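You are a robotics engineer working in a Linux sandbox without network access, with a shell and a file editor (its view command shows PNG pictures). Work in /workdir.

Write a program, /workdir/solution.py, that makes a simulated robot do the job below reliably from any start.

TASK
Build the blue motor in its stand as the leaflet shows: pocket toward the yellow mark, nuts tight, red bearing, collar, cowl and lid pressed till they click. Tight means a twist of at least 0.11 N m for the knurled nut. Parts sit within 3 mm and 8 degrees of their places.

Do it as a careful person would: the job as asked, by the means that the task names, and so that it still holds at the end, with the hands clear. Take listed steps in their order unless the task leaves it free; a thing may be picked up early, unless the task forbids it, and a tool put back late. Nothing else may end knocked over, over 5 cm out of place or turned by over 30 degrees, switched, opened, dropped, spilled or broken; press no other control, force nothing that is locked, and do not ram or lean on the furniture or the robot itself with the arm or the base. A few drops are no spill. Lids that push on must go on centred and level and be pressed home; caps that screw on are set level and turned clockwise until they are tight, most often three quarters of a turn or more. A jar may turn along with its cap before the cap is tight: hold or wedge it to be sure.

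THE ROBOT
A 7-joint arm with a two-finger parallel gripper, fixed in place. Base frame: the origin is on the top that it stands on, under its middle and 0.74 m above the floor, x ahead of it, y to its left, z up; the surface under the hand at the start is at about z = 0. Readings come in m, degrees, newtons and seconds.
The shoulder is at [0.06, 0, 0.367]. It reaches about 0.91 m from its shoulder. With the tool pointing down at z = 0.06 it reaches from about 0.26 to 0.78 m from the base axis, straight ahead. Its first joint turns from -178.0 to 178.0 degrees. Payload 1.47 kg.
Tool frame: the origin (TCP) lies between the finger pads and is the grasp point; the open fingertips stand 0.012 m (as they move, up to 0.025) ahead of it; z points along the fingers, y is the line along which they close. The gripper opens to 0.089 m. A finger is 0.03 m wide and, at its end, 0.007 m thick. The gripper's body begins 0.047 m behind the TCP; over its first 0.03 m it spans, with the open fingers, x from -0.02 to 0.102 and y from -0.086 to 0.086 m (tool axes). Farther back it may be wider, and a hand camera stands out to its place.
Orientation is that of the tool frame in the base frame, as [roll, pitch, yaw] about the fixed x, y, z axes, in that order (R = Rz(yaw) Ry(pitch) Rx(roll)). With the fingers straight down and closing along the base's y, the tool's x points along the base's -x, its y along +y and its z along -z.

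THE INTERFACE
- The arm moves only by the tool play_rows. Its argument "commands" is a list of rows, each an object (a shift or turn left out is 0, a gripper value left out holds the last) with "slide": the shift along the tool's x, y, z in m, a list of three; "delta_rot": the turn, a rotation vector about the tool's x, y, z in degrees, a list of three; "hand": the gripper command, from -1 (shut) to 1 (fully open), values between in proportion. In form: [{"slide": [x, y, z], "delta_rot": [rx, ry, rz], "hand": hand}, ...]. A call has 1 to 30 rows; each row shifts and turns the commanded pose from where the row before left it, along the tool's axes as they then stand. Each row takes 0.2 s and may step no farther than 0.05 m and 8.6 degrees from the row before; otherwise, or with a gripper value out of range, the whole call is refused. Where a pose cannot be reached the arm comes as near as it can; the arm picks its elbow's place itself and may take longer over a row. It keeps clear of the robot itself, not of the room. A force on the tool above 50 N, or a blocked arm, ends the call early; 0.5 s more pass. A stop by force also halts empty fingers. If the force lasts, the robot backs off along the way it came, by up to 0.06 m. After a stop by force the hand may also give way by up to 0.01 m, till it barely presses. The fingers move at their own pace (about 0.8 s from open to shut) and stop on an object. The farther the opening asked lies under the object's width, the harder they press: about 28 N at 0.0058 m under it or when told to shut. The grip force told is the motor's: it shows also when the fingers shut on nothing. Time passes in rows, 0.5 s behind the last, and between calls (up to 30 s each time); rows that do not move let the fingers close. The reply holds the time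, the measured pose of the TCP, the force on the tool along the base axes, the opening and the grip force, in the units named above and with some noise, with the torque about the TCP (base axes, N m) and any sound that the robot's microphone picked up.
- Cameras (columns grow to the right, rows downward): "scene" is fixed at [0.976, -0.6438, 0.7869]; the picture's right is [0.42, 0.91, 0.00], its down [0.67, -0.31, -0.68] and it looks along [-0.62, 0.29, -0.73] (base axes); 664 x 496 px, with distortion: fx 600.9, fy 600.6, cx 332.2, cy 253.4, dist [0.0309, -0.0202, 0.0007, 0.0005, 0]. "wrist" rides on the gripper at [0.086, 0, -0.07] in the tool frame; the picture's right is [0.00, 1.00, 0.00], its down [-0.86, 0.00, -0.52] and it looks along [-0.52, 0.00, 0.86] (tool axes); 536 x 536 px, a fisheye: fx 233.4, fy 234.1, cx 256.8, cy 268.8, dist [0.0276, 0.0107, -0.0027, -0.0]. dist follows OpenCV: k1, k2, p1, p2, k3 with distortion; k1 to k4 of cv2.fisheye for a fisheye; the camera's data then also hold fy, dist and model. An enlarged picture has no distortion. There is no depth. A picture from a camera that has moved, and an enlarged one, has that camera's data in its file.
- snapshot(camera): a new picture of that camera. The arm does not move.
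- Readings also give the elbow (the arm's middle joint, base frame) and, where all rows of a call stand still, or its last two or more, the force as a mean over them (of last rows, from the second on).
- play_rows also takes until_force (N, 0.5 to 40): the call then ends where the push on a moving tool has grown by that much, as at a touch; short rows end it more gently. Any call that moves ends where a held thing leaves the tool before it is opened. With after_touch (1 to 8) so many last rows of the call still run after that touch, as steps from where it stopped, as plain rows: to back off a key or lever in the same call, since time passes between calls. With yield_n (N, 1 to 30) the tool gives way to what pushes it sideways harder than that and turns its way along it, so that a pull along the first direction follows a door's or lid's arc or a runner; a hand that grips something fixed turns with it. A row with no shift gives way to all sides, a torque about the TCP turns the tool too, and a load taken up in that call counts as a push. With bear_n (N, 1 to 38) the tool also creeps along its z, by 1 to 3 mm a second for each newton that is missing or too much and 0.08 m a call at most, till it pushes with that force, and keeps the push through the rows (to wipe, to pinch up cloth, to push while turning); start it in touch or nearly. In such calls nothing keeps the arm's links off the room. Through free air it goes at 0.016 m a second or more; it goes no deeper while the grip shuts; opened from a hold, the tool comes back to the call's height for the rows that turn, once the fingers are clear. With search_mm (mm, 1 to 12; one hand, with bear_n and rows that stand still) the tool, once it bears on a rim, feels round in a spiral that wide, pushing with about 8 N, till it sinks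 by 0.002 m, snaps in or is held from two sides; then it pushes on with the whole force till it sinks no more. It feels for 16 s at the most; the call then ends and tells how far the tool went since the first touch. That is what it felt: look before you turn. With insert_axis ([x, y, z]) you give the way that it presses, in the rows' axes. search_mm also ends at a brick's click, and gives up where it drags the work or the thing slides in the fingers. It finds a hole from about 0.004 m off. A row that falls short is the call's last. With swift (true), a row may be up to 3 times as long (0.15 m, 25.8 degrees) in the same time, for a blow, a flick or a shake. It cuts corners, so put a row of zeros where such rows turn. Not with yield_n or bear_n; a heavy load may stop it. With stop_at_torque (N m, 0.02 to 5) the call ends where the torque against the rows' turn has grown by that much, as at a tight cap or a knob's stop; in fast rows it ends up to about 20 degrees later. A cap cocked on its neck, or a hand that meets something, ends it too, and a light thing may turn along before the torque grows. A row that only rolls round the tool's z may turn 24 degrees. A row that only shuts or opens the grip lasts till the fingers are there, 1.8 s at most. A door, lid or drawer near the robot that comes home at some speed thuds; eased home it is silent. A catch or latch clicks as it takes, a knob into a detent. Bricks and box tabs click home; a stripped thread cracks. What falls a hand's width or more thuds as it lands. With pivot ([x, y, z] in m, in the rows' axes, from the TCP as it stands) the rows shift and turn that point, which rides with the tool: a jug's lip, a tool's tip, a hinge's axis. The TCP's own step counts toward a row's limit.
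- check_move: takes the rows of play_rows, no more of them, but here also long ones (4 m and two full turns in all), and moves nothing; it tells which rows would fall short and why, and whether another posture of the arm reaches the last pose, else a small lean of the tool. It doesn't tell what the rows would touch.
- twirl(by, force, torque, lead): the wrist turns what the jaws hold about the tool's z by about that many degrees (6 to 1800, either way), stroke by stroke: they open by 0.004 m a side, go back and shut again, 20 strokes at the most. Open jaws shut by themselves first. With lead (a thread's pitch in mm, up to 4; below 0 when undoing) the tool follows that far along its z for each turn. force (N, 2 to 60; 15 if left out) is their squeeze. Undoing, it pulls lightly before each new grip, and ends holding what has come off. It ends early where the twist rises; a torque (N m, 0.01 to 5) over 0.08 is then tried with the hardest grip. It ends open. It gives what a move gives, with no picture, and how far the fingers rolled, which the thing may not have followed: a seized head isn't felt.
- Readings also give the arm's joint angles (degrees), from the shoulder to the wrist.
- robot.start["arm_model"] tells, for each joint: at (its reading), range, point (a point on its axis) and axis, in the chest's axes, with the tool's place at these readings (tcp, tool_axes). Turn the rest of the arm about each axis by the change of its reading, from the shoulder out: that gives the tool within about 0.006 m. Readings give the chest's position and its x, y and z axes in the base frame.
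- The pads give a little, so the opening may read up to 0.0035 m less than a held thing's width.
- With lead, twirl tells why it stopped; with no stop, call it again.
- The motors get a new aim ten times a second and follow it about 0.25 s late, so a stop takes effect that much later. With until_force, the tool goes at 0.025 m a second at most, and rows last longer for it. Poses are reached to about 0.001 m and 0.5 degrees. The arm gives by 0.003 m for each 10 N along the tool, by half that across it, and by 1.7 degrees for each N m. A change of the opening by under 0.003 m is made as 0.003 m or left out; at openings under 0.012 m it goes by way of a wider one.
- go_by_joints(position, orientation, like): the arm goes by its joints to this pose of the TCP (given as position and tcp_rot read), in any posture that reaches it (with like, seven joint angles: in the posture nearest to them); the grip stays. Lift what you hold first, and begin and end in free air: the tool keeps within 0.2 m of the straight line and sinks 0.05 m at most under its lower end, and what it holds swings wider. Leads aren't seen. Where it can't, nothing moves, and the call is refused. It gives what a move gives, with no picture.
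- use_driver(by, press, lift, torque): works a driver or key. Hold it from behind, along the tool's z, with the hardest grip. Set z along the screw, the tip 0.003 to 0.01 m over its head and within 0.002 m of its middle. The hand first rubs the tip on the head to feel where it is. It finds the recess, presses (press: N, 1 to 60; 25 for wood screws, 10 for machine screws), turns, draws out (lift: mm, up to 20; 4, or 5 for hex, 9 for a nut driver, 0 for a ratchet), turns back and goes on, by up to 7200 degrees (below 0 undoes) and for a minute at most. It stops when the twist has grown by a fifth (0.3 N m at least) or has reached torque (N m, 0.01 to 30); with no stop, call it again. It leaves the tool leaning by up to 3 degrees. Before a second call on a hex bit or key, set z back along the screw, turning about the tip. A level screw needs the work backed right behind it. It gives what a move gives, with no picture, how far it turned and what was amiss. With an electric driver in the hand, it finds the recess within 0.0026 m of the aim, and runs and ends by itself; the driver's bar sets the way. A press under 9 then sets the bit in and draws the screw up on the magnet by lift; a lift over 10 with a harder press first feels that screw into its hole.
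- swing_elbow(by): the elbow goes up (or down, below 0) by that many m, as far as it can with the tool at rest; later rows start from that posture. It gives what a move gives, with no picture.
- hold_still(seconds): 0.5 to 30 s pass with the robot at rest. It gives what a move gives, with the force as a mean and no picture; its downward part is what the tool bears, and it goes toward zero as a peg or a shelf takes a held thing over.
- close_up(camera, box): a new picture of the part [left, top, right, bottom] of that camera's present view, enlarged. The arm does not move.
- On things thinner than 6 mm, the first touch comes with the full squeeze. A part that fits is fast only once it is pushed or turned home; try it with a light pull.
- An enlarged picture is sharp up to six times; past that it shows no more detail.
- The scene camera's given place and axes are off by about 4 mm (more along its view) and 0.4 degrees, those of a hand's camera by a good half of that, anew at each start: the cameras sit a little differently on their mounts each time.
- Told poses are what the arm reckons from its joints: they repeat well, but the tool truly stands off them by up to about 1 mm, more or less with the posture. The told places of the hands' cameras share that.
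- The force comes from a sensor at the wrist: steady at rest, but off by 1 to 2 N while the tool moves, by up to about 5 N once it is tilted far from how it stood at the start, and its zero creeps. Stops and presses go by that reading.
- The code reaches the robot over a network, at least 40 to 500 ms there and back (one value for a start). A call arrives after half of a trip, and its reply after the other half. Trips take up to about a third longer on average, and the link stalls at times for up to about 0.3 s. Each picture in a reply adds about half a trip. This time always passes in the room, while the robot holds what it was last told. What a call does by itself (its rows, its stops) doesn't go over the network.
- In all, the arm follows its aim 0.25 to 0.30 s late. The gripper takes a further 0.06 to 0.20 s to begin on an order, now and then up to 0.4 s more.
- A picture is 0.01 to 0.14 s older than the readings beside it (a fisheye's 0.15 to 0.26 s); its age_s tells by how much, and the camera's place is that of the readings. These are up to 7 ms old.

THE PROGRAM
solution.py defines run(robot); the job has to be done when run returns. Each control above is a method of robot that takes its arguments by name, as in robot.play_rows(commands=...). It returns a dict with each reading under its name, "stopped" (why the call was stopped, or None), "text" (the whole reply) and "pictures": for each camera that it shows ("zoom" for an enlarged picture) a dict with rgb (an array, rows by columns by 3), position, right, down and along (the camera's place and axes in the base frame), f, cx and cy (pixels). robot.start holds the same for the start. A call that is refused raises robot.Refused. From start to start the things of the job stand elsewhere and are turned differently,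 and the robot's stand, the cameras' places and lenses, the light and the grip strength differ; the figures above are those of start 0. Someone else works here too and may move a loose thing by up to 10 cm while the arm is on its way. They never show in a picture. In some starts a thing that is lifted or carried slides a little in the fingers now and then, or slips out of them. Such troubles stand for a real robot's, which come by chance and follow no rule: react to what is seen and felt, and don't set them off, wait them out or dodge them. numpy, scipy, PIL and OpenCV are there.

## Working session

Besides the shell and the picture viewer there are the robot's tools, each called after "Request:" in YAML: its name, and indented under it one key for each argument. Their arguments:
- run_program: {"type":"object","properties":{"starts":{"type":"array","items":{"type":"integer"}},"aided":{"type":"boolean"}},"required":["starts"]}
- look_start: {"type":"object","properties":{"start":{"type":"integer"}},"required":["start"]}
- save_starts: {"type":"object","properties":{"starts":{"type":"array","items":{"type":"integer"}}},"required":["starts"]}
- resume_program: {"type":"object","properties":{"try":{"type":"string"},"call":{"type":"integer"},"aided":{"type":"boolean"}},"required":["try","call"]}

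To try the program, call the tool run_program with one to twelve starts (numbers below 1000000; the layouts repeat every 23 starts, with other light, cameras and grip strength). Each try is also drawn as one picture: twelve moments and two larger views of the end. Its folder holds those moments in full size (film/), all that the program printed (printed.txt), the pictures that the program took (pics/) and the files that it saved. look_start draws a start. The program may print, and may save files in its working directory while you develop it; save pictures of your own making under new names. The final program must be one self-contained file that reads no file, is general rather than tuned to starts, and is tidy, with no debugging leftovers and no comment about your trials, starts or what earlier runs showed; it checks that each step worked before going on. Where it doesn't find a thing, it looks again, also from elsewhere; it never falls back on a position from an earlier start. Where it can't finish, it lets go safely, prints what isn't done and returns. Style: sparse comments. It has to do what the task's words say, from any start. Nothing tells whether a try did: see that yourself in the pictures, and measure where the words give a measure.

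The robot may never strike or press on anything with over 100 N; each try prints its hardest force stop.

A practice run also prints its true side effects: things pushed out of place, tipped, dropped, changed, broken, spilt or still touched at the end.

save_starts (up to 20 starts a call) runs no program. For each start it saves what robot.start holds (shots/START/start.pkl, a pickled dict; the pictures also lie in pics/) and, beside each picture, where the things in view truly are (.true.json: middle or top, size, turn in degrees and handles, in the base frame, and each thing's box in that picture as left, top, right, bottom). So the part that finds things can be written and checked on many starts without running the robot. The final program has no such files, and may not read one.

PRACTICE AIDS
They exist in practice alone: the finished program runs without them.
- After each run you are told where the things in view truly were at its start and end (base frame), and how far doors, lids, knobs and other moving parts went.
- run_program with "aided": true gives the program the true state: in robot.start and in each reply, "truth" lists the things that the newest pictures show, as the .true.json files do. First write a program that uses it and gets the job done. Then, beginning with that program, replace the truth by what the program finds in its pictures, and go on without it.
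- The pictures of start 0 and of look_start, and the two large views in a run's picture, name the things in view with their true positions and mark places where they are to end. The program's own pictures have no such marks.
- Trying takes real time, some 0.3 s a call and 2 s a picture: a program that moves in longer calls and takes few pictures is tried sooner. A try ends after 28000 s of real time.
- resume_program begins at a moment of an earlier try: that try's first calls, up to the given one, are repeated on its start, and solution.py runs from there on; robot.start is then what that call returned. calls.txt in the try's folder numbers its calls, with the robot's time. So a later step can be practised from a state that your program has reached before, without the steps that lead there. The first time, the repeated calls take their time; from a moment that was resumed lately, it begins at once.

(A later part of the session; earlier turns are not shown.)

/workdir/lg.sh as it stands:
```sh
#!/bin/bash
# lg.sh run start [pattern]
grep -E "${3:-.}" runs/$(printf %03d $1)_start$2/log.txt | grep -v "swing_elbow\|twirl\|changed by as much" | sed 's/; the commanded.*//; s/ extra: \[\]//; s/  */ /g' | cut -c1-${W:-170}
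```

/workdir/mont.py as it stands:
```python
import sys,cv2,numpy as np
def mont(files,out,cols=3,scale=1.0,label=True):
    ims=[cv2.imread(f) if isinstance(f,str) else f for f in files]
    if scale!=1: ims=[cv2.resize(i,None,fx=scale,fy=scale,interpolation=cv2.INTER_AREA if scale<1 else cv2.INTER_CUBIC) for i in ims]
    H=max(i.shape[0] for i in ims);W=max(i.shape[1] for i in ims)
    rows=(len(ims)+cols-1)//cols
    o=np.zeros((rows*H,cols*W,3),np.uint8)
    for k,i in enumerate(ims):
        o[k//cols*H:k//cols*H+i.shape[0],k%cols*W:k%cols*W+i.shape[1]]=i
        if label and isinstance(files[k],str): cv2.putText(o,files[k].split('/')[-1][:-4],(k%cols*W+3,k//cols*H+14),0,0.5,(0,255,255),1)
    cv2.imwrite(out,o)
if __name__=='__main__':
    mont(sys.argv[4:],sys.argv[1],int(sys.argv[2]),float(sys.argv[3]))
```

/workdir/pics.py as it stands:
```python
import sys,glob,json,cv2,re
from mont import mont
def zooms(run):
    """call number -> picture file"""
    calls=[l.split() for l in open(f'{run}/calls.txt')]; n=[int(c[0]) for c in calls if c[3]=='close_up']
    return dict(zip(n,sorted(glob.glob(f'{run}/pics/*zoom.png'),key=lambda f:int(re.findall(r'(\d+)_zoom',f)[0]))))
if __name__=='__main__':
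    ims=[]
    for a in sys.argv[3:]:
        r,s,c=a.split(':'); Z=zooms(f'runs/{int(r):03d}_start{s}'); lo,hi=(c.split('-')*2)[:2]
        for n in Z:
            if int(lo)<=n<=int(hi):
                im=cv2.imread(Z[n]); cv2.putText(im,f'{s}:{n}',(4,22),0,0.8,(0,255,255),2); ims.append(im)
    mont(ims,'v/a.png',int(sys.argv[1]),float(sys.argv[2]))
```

```bash
cd /workdir && echo == 516; W=210 ./lg.sh 52 516 | grep -v "sweep\|via" | tail -32 | head -16; tail -12 runs/052_start516/joints.txt; echo == 518;  W=190 ./lg.sh 52 518 | grep -v "sweep\|via" | sed -n '/DONE cowl/,$p' | head -32
```

```text
== 516
[943] * play_rows {} out of reach, approached as far as the arm can: row 2 (row 2: the arm is stretched; short by 0.036 m and 1.0 degrees)
Traceback (most recent call last):
 File "solution.py", line 1774, in build
 try: _build(s)
 ~~~~~~^^^
 File "solution.py", line 1470, in build
 self.persist(self.put_in, kind)
 ~~~~~~~~~~~~^^^^^^^^^^^^^^^^^^^
 File "solution.py", line 1484, in persist
 raise trouble
 File "solution.py", line 1481, in persist
 return step(*args)
 File "solution.py", line 1513, in put_in
 heading = self.bring(kind)
 File "solution.py", line 1540, in bring
 self.take(kind)
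933 r 0.44 az -51 z 0.15 roll 6 tilt 0 [-77, 40, 38, 100, 149, -51, -160] out -0.07 wall -0.069
934 r 0.44 az -51 z 0.15 roll 6 tilt 0 [-78, 41, 41, 101, 147, -51, -158] out -0.07 wall -0.074
935 r 0.44 az -51 z 0.15 roll 6 tilt 0 [-78, 41, 40, 101, 146, -50, -158] out -0.07 wall -0.074
936 r 0.44 az -51 z 0.15 roll 6 tilt 0 [-80, 42, 44, 101, 144, -52, -156] out -0.08 wall -0.081
937 r 0.57 az -51 z 0.19 roll 3 tilt -0 [-59, 75, 48, 27, 134, -86, -171] out -0.00 wall -0.016
938 r 0.57 az -51 z 0.19 roll 3 tilt 0 [-59, 75, 48, 27, 134, -86, -171] out -0.00 wall -0.015
939 r 0.57 az -51 z 0.19 roll 3 tilt 0 [-59, 76, 49, 26, 133, -86, -171] out 0.00 wall -0.013
940 r 0.57 az -51 z 0.19 roll 3 tilt 0 [-59, 76, 49, 26, 133, -86, -171] out 0.00 wall -0.013
941 r 0.57 az -51 z 0.19 roll 3 tilt 0 [-59, 76, 49, 26, 133, -86, -171] out 0.00 wall -0.013
942 r 0.57 az -51 z 0.19 roll 3 tilt 0 [-59, 75, 48, 27, 134, -86, -171] out -0.00 wall -0.017
943 r 0.57 az -51 z 0.19 roll 3 tilt 0 [-59, 75, 49, 28, 133, -86, -170] out -0.00 wall -0.017
944 r 0.57 az -51 z 0.23 roll 3 tilt 1 [-63, 76, 76, 30, 109, -94, -166] out -0.01 wall -0.022
== 518
[997] DONE cowl t 2469 shaft [0.6 0.5 0. ]
[1001] locate pocket [ 0.9 -48.4 49. ] yaw -1.0 q 1.00 
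[1007] measure capacitor [-221. 160.5 0. ] 1.00 TRUE [-220.7 160.1 22. ] z[0.0, 0.044] tilt0 yaw10.0
[1016] lift capacitor [-220.9 160.4 0. ] cost 0.0 tilt 0 roll 0 w 22.1 [ 0.1 -0. 57.5] 
[1018] in hand capac d [-0.1 -0.4 -0. ] q 0.85 [-220.9 160.4 0. ] w 22.1 TRUE [-220.7 160.1 22. ] z[0.0, 0.044] tilt0 yaw10.0
[1023] in hand capac d [-0.5 0. -0. ] q 0.73 [ 1.1 -49.1 158.8] w 22.1 TRUE [ 1.2 -49.3 181. ] z[0.159, 0.203] tilt0 yaw-128.0
[1024] TROUBLE test drop at seat capacitor 20 mm over entry
[1032] locate capacitor [ 1.6 -48.8 53. ] yaw -1.0 q 1.00 TRUE [ 1.9 -48.6 75. ] z[0.053, 0.097] tilt0 yaw-124.0
[1032] DONE capacitor t 2537 shaft [0.6 0.5 0. ]
[1038] measure lid [-162.3 14.3 0. ] 1.00 TRUE [-162.1 13.7 9. ] z[0.0, 0.018] tilt0 yaw101.0
[1047] lift lid [-162.3 14.3 0. ] cost 0.0 tilt 0 roll 0 w 29.9 [-0.1 0. 31.5] 
[1049] in hand lid d [-0.7 -0.3 0. ] q 0.97 [-162.4 14.6 0. ] w 29.9 TRUE [-162.1 15.1 9. ] z[0.0, 0.018] tilt0 yaw101.0
[1051] * play_rows {} heard: thud | stopped in row 22: the held thing left the tool
[1051] TROUBLE Slipped('a part slipped out of the fingers') lid [ -34.6 -109. 157. ]
[1060] after TRUE [-135.3 -180.1 9. ] z[0.0, 0.018] tilt180 yaw-28.0
[1065] measure MISS lid [-135.2 -179.9 0. ] 0.36 TRUE [-135.3 -180.1 9. ] z[0.0, 0.018] tilt180 yaw-28.0
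[1077] measure lid LEAN 29 [-136.4 -181. 0. ] 0.53 TRUE [-135.3 -180.1 9. ] z[0.0, 0.018] tilt180 yaw-28.0
[1089] lift lid [-136.4 -181. 0. ] cost 0.0 tilt 0 roll 0 w 29.9 [-0.4 0. 25.4] 
[1094] set_down [-149.5 -164.8 0. ]
[1099] measure lid [-148.1 -164.3 0. ] 0.44 TRUE [-148.8 -165.2 9. ] z[0.0, 0.018] tilt180 yaw-25.0
[1108] lift lid [-148.3 -164.7 0. ] cost 0.0 tilt 0 roll 0 w 29.9 [-0.5 0. 31.6] 
[1110] in hand lid d [-0.2 0.1 -0. ] q 0.52 [-148.3 -164.3 0. ] w 29.9 TRUE [-148.8 -163.8 9. ] z[0.0, 0.018] tilt180 yaw-25.0
[1115] in hand lid d [-2.7 0.1 -0. ] q 0.68 [ 1.3 -48.9 157.9] w 29.9 TRUE [ 1.2 -47.9 167. ] z[0.158, 0.176] tilt180 yaw-115.0
[1123] set_down [ 60.7 -120.4 0. ]
[1129] measure lid [ 60.3 -117.5 0. ] 0.51 TRUE [ 61.3 -119.4 9. ] z[0.0, 0.018] tilt180 yaw-123.0
[1138] lift lid [ 60.4 -117.9 0. ] cost 0.0 tilt 0 roll 0 w 29.6 [-0.1 0. 31.2] 
[1140] in hand lid d [-1.4 0.1 0. ] q 0.72 [ 60.3 -117. -0. ] w 29.6 TRUE [ 60.6 -117.3 9. ] z[0.0, 0.018] tilt180 yaw-123.0
[1144] in hand lid d [-1. -0. 0.] q 0.68 [ 1.6 -48.2 157.8] w 29.6 TRUE [ 1.2 -47.9 166. ] z[0.157, 0.175] tilt180 yaw143.0
[1152] bear 5 yield_n foot [ 2.7 -48.8 97.3] w 29.6 [-0.37, -0.65, 4.4]
[1153] bear 8 search_mm foot [ -4.1 -48.9 97.3] w 29.6 [0.35, -1.33, 7.92]
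[1154] bear 5 yield_n foot [ -4.2 -48.7 97.2] w 29.6 [3.08, -1.31, 5.32]
[1163] bear 5 yield_n foot [ 2.5 -48.2 97.2] w 29.6 [-0.44, -0.11, 4.42]
```

```bash
cd /workdir && echo == 529; W=170 ./lg.sh 52 529 | grep -v "sweep\|via" | sed -n '14,22p'; echo == 515;  W=170 ./lg.sh 52 515 | grep -v "sweep\|via" | sed -n '14,18p'; echo == 517; W=130 ./lg.sh 52 517 "TROUBLE|DONE|NOT TH|FAIL|MISS" | awk '{k=$2 $3 $4; if (k!=p) print; p=k}' | head -50; python3 pics.py 5 0.4 52:518:1063-1063 52:518:1075-1075 52:518:1097-1097 52:518:1036-1036 52:518:1102-1106
```

```text
== 529
[147] lift FAIL drive end shield [-105.8 -9.9 0. ] cost 0.3 tilt 0 roll -18 w 88.8 None 2TRUE [-108.9 -9.5 42. ] z[0.0, 0.085] tilt5 yaw71.0
[152] measure drive end shield LEAN 6 [-111. -6.9 0. ] 0.77 TRUE [-108.9 -9.5 42. ] z[0.0, 0.085] tilt6 yaw71.0 extra: [('colla', 0.53, [-42.0, -30.0]), ('colla', 0.52, [
[163] lift drive end shield [-111.5 -7.8 0. ] cost 1.2 tilt 0 roll 71 w 79.9 [-0.3 -0. 73.5] 
[170] set_down [-149.8 0.5 0. ]
[179] measure drive end shield [-146.9 1.4 0. ] 1.00 TRUE [-146.9 0.5 40. ] z[0.0, 0.079] tilt0 yaw66.0 extra: [('colla', 0.53, [-42.0, -30.0]), ('colla', 0.52, [-42.0, 2
[189] lift drive end shield [-146.9 1.4 0. ] cost 0.3 tilt 0 roll -20 w 79.7 [ 0.4 0. 74.1] 
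[191] in hand drive d [-0.1 0.2 0. ] q 0.85 [-146.1 1.6 0. ] w 79.7 TRUE [-145.9 1.5 40. ] z[0.0, 0.079] tilt0 yaw66.0
[197] in hand drive d [-0.1 -0.2 0. ] q 0.82 [ 0.5 0.8 65. ] w 79.7 TRUE [ 1.1 0.6 105. ] z[0.065, 0.144] tilt0 yaw90.0
[199] TROUBLE test drop at seat drive end shield 13 mm over entry
== 515
[146] in hand drive d [-0.4 0.1 -0. ] q 0.86 [-291. -120.8 0. ] w 79.4 TRUE [-291.4 -119.7 40. ] z[0.0, 0.079] tilt0 yaw144.0
[155] in hand drive d [-0.3 0.5 0. ] q 0.85 [-1.4 -1.4 64.4] w 79.4 TRUE [ -2.4 -0.7 104. ] z[0.064, 0.143] tilt0 yaw180.0
[159] TROUBLE test drop at seat drive end shield 14 mm over entry
[167] locate drive end shield [-4.2 -1.1 40. ] yaw -12.5 q 0.20 TRUE [-11.4 -11.7 86. ] z[0.046, 0.125] tilt0 yaw178.0
[170] locate drive end shield [-3.1 -0.7 40. ] yaw -0.2 q 0.21 TRUE [-11.4 -11.7 86. ] z[0.046, 0.125] tilt0 yaw178.0
== 517
[85] TROUBLE Slipped('test') knurled nut [120.2 -29.6 115.2]
[195] TROUBLE Slipped('test') drive end shield [-132. -65.9 155.1]
[235] DONE drive end shield t 369 shaft 
[278] DONE red bearing t 442 shaft 
[313] DONE stator t 502 shaft 
[364] TROUBLE Slipped('a part slipped out of the fingers') rotor [ 0.2 -120. 47.4]
[433] DONE rotor t 712 shaft [ 0.2 -0.8 0. ]
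[465] DONE spacer t 761 shaft [ 0.4 -0.8 0. ]
[489] TROUBLE Slipped('test') green bearing [120.6 -60. 140.4]
[546] TROUBLE Slipped('a part slipped out of the fingers') green bearing [119.1 -60. 154. ]
[591] DONE green bearing t 943 shaft [ 0.4 -0.8 0. ]
[626] DONE fan end shield t 1008 shaft [ 0.5 -0.9 0. ]
[647] TROUBLE Slipped('a part slipped out of the fingers') knurled nut [ 99.2 -106.4 21. ]
[703] TROUBLE Slipped('test') knurled nut [-81.3 11.5 155.5]
[818] TROUBLE test drop at seat knurled nut 9 mm over entry
[871] DONE knurled nut t 1646 shaft [ 0.5 -0.9 0. ]
[941] measure MISS knurled nut [ 89.6 -134.4 0. ] 0.00 TRUE [ 101.5 -134.2 8. ] z[-0.002, 0.018] tilt90 yaw42.0 extra: [('knurl', 
[1006] TROUBLE test drop at seat knurled nut 30 mm over entry
[1043] DONE knurled nut t 2226 shaft [ 0.5 -0.9 0. ]
[1068] TROUBLE Slipped('a part slipped out of the fingers') knurled nut [-191.9 -71. 25.5]
[1109] measure MISS knurled nut [ -15.3 -119.7 0. ] 0.00 TRUE [ -4.5 -130.2 8. ] z[-0.003, 0.019] tilt90 yaw-127.0 extra: [('knurl
[1197] DONE knurled nut t 2601 shaft [ 0.5 -0.9 0. ]
[1237] TROUBLE Slipped('test') fan [130.9 -78.5 114.9]
[1273] DONE fan t 2707 shaft [ 0.5 -0.4 0. ]
[1290] TROUBLE Slipped('a part slipped out of the fingers') collar [-159.7 -125.3 24.4]
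[1342] DONE collar t 2802 shaft [ 0.5 -0.4 0. ]
[1386] TROUBLE test drop at seat cowl 12 mm over entry
[1404] DONE cowl t 2902 shaft [ 0.5 -0.4 0. ]
[1414] measure MISS capacitor [-134.8 -14.6 0. ] 0.00 TRUE [-116.5 -1.2 11. ] z[0.0, 0.022] tilt90 yaw-52.0
[1434] lift FAIL capacitor [-109.4 6.9 0. ] cost 0.7 tilt 0 roll 40 w 34.8 None 2TRUE [-116.5 -1.2 11. ] z[0.0, 0.022] tilt90 yaw-
[1518] measure MISS capacitor [-109.4 6.9 0. ] 0.31 TRUE [-116.5 -1.2 11. ] z[0.0, 0.022] tilt90 yaw-52.0
[1608] lift FAIL capacitor [-107.4 4.2 0. ] cost 1.0 tilt 0 roll -60 w 34.8 None 2TRUE [-116.5 -1.2 11. ] z[0.0, 0.022] tilt90 yaw
[1691] measure MISS capacitor [-107.4 4.2 0. ] 0.34 TRUE [-116.5 -1.2 11. ] z[0.0, 0.022] tilt90 yaw-52.0
[1709] lift FAIL capacitor [-122.3 -8.3 0. ] cost 0.7 tilt 0 roll -40 w 34.8 None 2TRUE [-116.5 -1.2 11. ] z[0.0, 0.022] tilt90 ya
[1735] measure MISS capacitor [-112.7 -2. 0. ] 0.00 TRUE [-116.5 -1.2 11. ] z[0.0, 0.022] tilt90 yaw-52.0
[1750] lift FAIL capacitor [-107.5 4. 0. ] cost 0.7 tilt 0 roll 40 w 34.8 None 2TRUE [-116.5 -1.2 11. ] z[0.0, 0.022] tilt90 yaw-5
[1833] measure MISS capacitor [-107.5 4. 0. ] 0.00 TRUE [-116.5 -1.2 11. ] z[0.0, 0.022] tilt90 yaw-52.0
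[1935] TROUBLE Slipped('test') capacitor [-135.1 31. 130.3]
[2009] DONE capacitor t 3509 shaft [ 0.5 -0.4 0. ]
[2065] DONE lid t 3593 shaft [ 0.5 -0.4 0. ]
```

View /workdir/v/a.png

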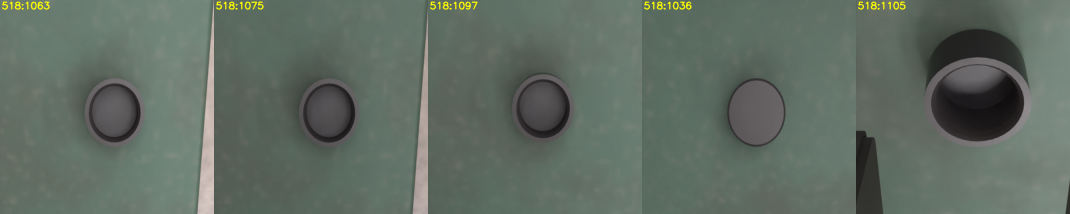

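```bash
cd /workdir && wc -l src/*.py && cat src/a_head.py src/d_arm.py
```

```text
   62 src/a_head.py
  108 src/b_view.py
   87 src/c_edges.py
  162 src/d_arm.py
  179 src/e_parts.py
   92 src/f_eye.py
  161 src/g_grasp.py
  116 src/h_find.py
  435 src/i_bench.py
  292 src/j_job.py
 1694 total
"""Builds the capacitor motor of the leaflet in its stand.

Lengths are in metres and angles in degrees, except in the part drawings, which are in millimetres.
"""
import re
from contextlib import suppress
from dataclasses import dataclass, field, replace
from functools import cache
from itertools import product

import cv2
import numpy as np
from scipy.optimize import least_squares
from scipy.spatial.transform import Rotation

MM = 0.001
UP = np.array([0.0, 0.0, 1.0])


class Trouble(Exception):
    pass


class Blocked(Trouble):
    pass


class Slipped(Trouble):
    pass


def turn(axis, degrees):
    c, s = np.cos(np.radians(degrees)), np.sin(np.radians(degrees))
    i, j = {"x": (1, 2), "y": (2, 0), "z": (0, 1)}[axis]
    m = np.eye(3)
    m[i, i] = m[j, j] = c
    m[i, j], m[j, i] = -s, s
    return m


def wrap(degrees, period=360.0):
    return (degrees + period / 2) % period - period / 2


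def ramp(x, low, high):
    return np.clip((x - low) / (high - low), 0, 1)


def toward(degrees):
    return np.array([np.cos(np.radians(degrees)), np.sin(np.radians(degrees)), 0.0])


def bearing(v):
    return float(np.degrees(np.arctan2(v[1], v[0])))


def at_height(p, z):
    return np.array([p[0], p[1], z], float)


def apart(a, b):
    return float(np.hypot(a[0] - b[0], a[1] - b[1]))
SHOULDER = np.array([0.06, 0.0, 0.367])
JAW_SPAN, WRIST = 0.0888, 0.247
FLIP = np.diag([1.0, -1.0, -1.0])


def azimuth(p):
    return bearing(np.asarray(p)[:2] - SHOULDER[:2])


def tip_reach(opening):
    """How far the fingertips stand ahead of the TCP: they swing on 55 mm links."""
    return np.sqrt(0.055 ** 2 - (opening / 2 - 0.009) ** 2) - 0.030


@dataclass
class Pose:
    """The TCP at p, the camera's side toward heading, the fingers tilted toward heading."""
    p: np.ndarray
    heading: float
    tilt: float = 0.0

    @staticmethod
    def of(p, axes):
        return Pose(p, bearing(axes[:, 1]) + 90, np.degrees(np.arctan2(axes[2, 0], -axes[2, 2])))

    @property
    def axes(self):
        return turn("z", self.heading) @ FLIP @ turn("y", self.tilt)

    @property
    def roll(self):
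        """About the angle of the last joint."""
        return wrap(self.heading - azimuth(self.p))

    def shifted(self, by):
        return Pose(self.p + by, self.heading, self.tilt)

    def at(self, z):
        return Pose(at_height(self.p, z), self.heading, self.tilt)

    def way_to(self, goal, step=0.04):
        """Poses on the way to goal; long ways bend round the base, and the last joint never passes its end."""
        length = np.linalg.norm(goal.p - self.p)
        swing = azimuth(goal.p) - azimuth(self.p)
        spin = swing + goal.roll - self.roll
        n = int(max(length * 1.1 / step, np.hypot(spin, goal.tilt - self.tilt) / 8)) + 1
        poses = []
        for t in np.arange(1, n + 1) / n:
            p = self.p + t * (goal.p - self.p)
            if abs(swing) > 15:
                r = (1 - t) * apart(self.p, SHOULDER) + t * apart(goal.p, SHOULDER)
                p = at_height(SHOULDER + r * toward(azimuth(self.p) + t * swing), p[2])
            poses.append(Pose(p, self.heading + t * spin, self.tilt + t * (goal.tilt - self.tilt)))
        return poses


class Arm:
    def __init__(self, robot):
        self.robot = robot
        self.clicked = False
        self.holding = 0.0
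        self.note(robot.start, lost_aim=True)

    def note(self, reply, lost_aim=False):
        self.reply = reply
        self.p = np.array(reply["position"])
        self.axes = Rotation.from_euler("xyz", reply["tcp_rot"], degrees=True).as_matrix()
        self.opening = reply["grip_width"]
        self.clicked |= bool(re.search("heard:.*(snap|click)", reply["text"]))
        self.stopped = reply["stopped"] or "out of reach" * ("out of reach" in reply["text"])
        if lost_aim or self.stopped:
            self.aim = (self.p, self.axes)
        if self.holding and ("left the tool" in self.stopped or self.opening < self.holding - 0.004):
            raise Slipped("a part slipped out of the fingers")
        return reply

    @property
    def pose(self):
        return Pose.of(self.p, self.axes)

    def rows(self, poses, most_turn=8.5):
        (p, axes), rows = self.aim, []
        for pose in poses:
            twist = Rotation.from_matrix(axes.T @ pose.axes).as_rotvec(degrees=True)
            n = int(np.linalg.norm(twist) / most_turn) + 1
            for _ in range(n):
                rows.append({"slide": (axes.T @ (pose.p - p) / n).tolist(), "delta_rot": (twist / n).tolist()})
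                axes = axes @ Rotation.from_rotvec(twist / n, degrees=True).as_matrix()
            p, axes = pose.p, pose.axes
        return rows

    def follow(self, poses, **options):
        rows = self.rows(poses)
        self.aim = (poses[-1].p, poses[-1].axes)
        for first in range(0, len(rows), 30):
            self.note(self.robot.play_rows(commands=rows[first:first + 30], **options))
            if "left the tool" in self.stopped:  # the empty fingers have let go of what they touched
                return self.follow(poses[np.argmin([np.linalg.norm(pose.p - self.p) for pose in poses]):], **options)
            if self.stopped:
                return False
        return True

    def way(self, goals, step):
        poses = [Pose.of(*self.aim)]
        for goal in goals:
            poses += poses[-1].way_to(goal, step)
        return poses[1:]

    def move(self, *goals, step=0.04, **options):
        return self.follow(self.way(goals, step), **options)

    def can_reach(self, *goals):
        poses = self.way(goals, 0.04)
        rows = self.rows(poses[::-1 - len(poses) // 30][::-1], most_turn=90)
        return "would fall short" not in self.robot.check_move(commands=rows)

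    @property
    def tips(self):
        return self.p + tip_reach(self.opening) * self.axes[:, 2]

    def settle(self):
        """In free air the reading tells where the robot's own aim lies, to within its steps."""
        p, axes = self.aim
        twist = Rotation.from_matrix(axes.T @ self.axes).as_rotvec()
        shift = self.p - p
        self.aim = (p + shift * (1.0 if np.linalg.norm(shift) > 1.2 * MM else 0.3),
                    axes @ Rotation.from_rotvec(twist * (1.0 if np.linalg.norm(twist) > 0.012 else 0.3)).as_matrix())

    def rest(self, seconds=0.5):
        return self.note(self.robot.hold_still(seconds=seconds))

    def elbow_out(self):
        outward = toward(azimuth(self.p - WRIST * self.axes[:, 2]))
        return float(np.cross(outward, np.array(self.reply["elbow"]) - SHOULDER)[2])

    def raise_elbow(self):
        if abs(self.elbow_out()) > 0.05:
            self.note(self.robot.swing_elbow(by=0.2), lost_aim=True)

    def go_by_joints(self, goal):
        """To goal, in the posture that has the elbow up."""
        orientation = Rotation.from_matrix(goal.axes).as_euler("xyz", degrees=True)
        like = [azimuth(goal.p), 0, 0, 120, 0, 60, -goal.roll]
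        reply = self.robot.go_by_joints(position=goal.p.tolist(), orientation=orientation.tolist(), like=like)
        self.note(reply, lost_aim=True)

    def grip(self, opening):
        return self.note(self.robot.play_rows(commands=[{"hand": float(np.clip(2 * opening / JAW_SPAN - 1, -1, 1))}]))

    def bear(self, force, seconds, **options):
        """Pushes straight down with that force."""
        rows = [{"slide": [0, 0, 0]}] * round(seconds / 0.2)
        return self.note(self.robot.play_rows(commands=rows, bear_n=force, **options), lost_aim=True)

    def twirl(self, **options):
        return self.note(self.robot.twirl(**options), lost_aim=True)

    def unwind(self):
        """Turns the last joint back to its middle."""
        for _ in range(4):
            self.raise_elbow()
            self.follow([Pose(self.aim[0], self.pose.heading + np.clip(self.reply["joint angles"][6], -45, 45))])
```

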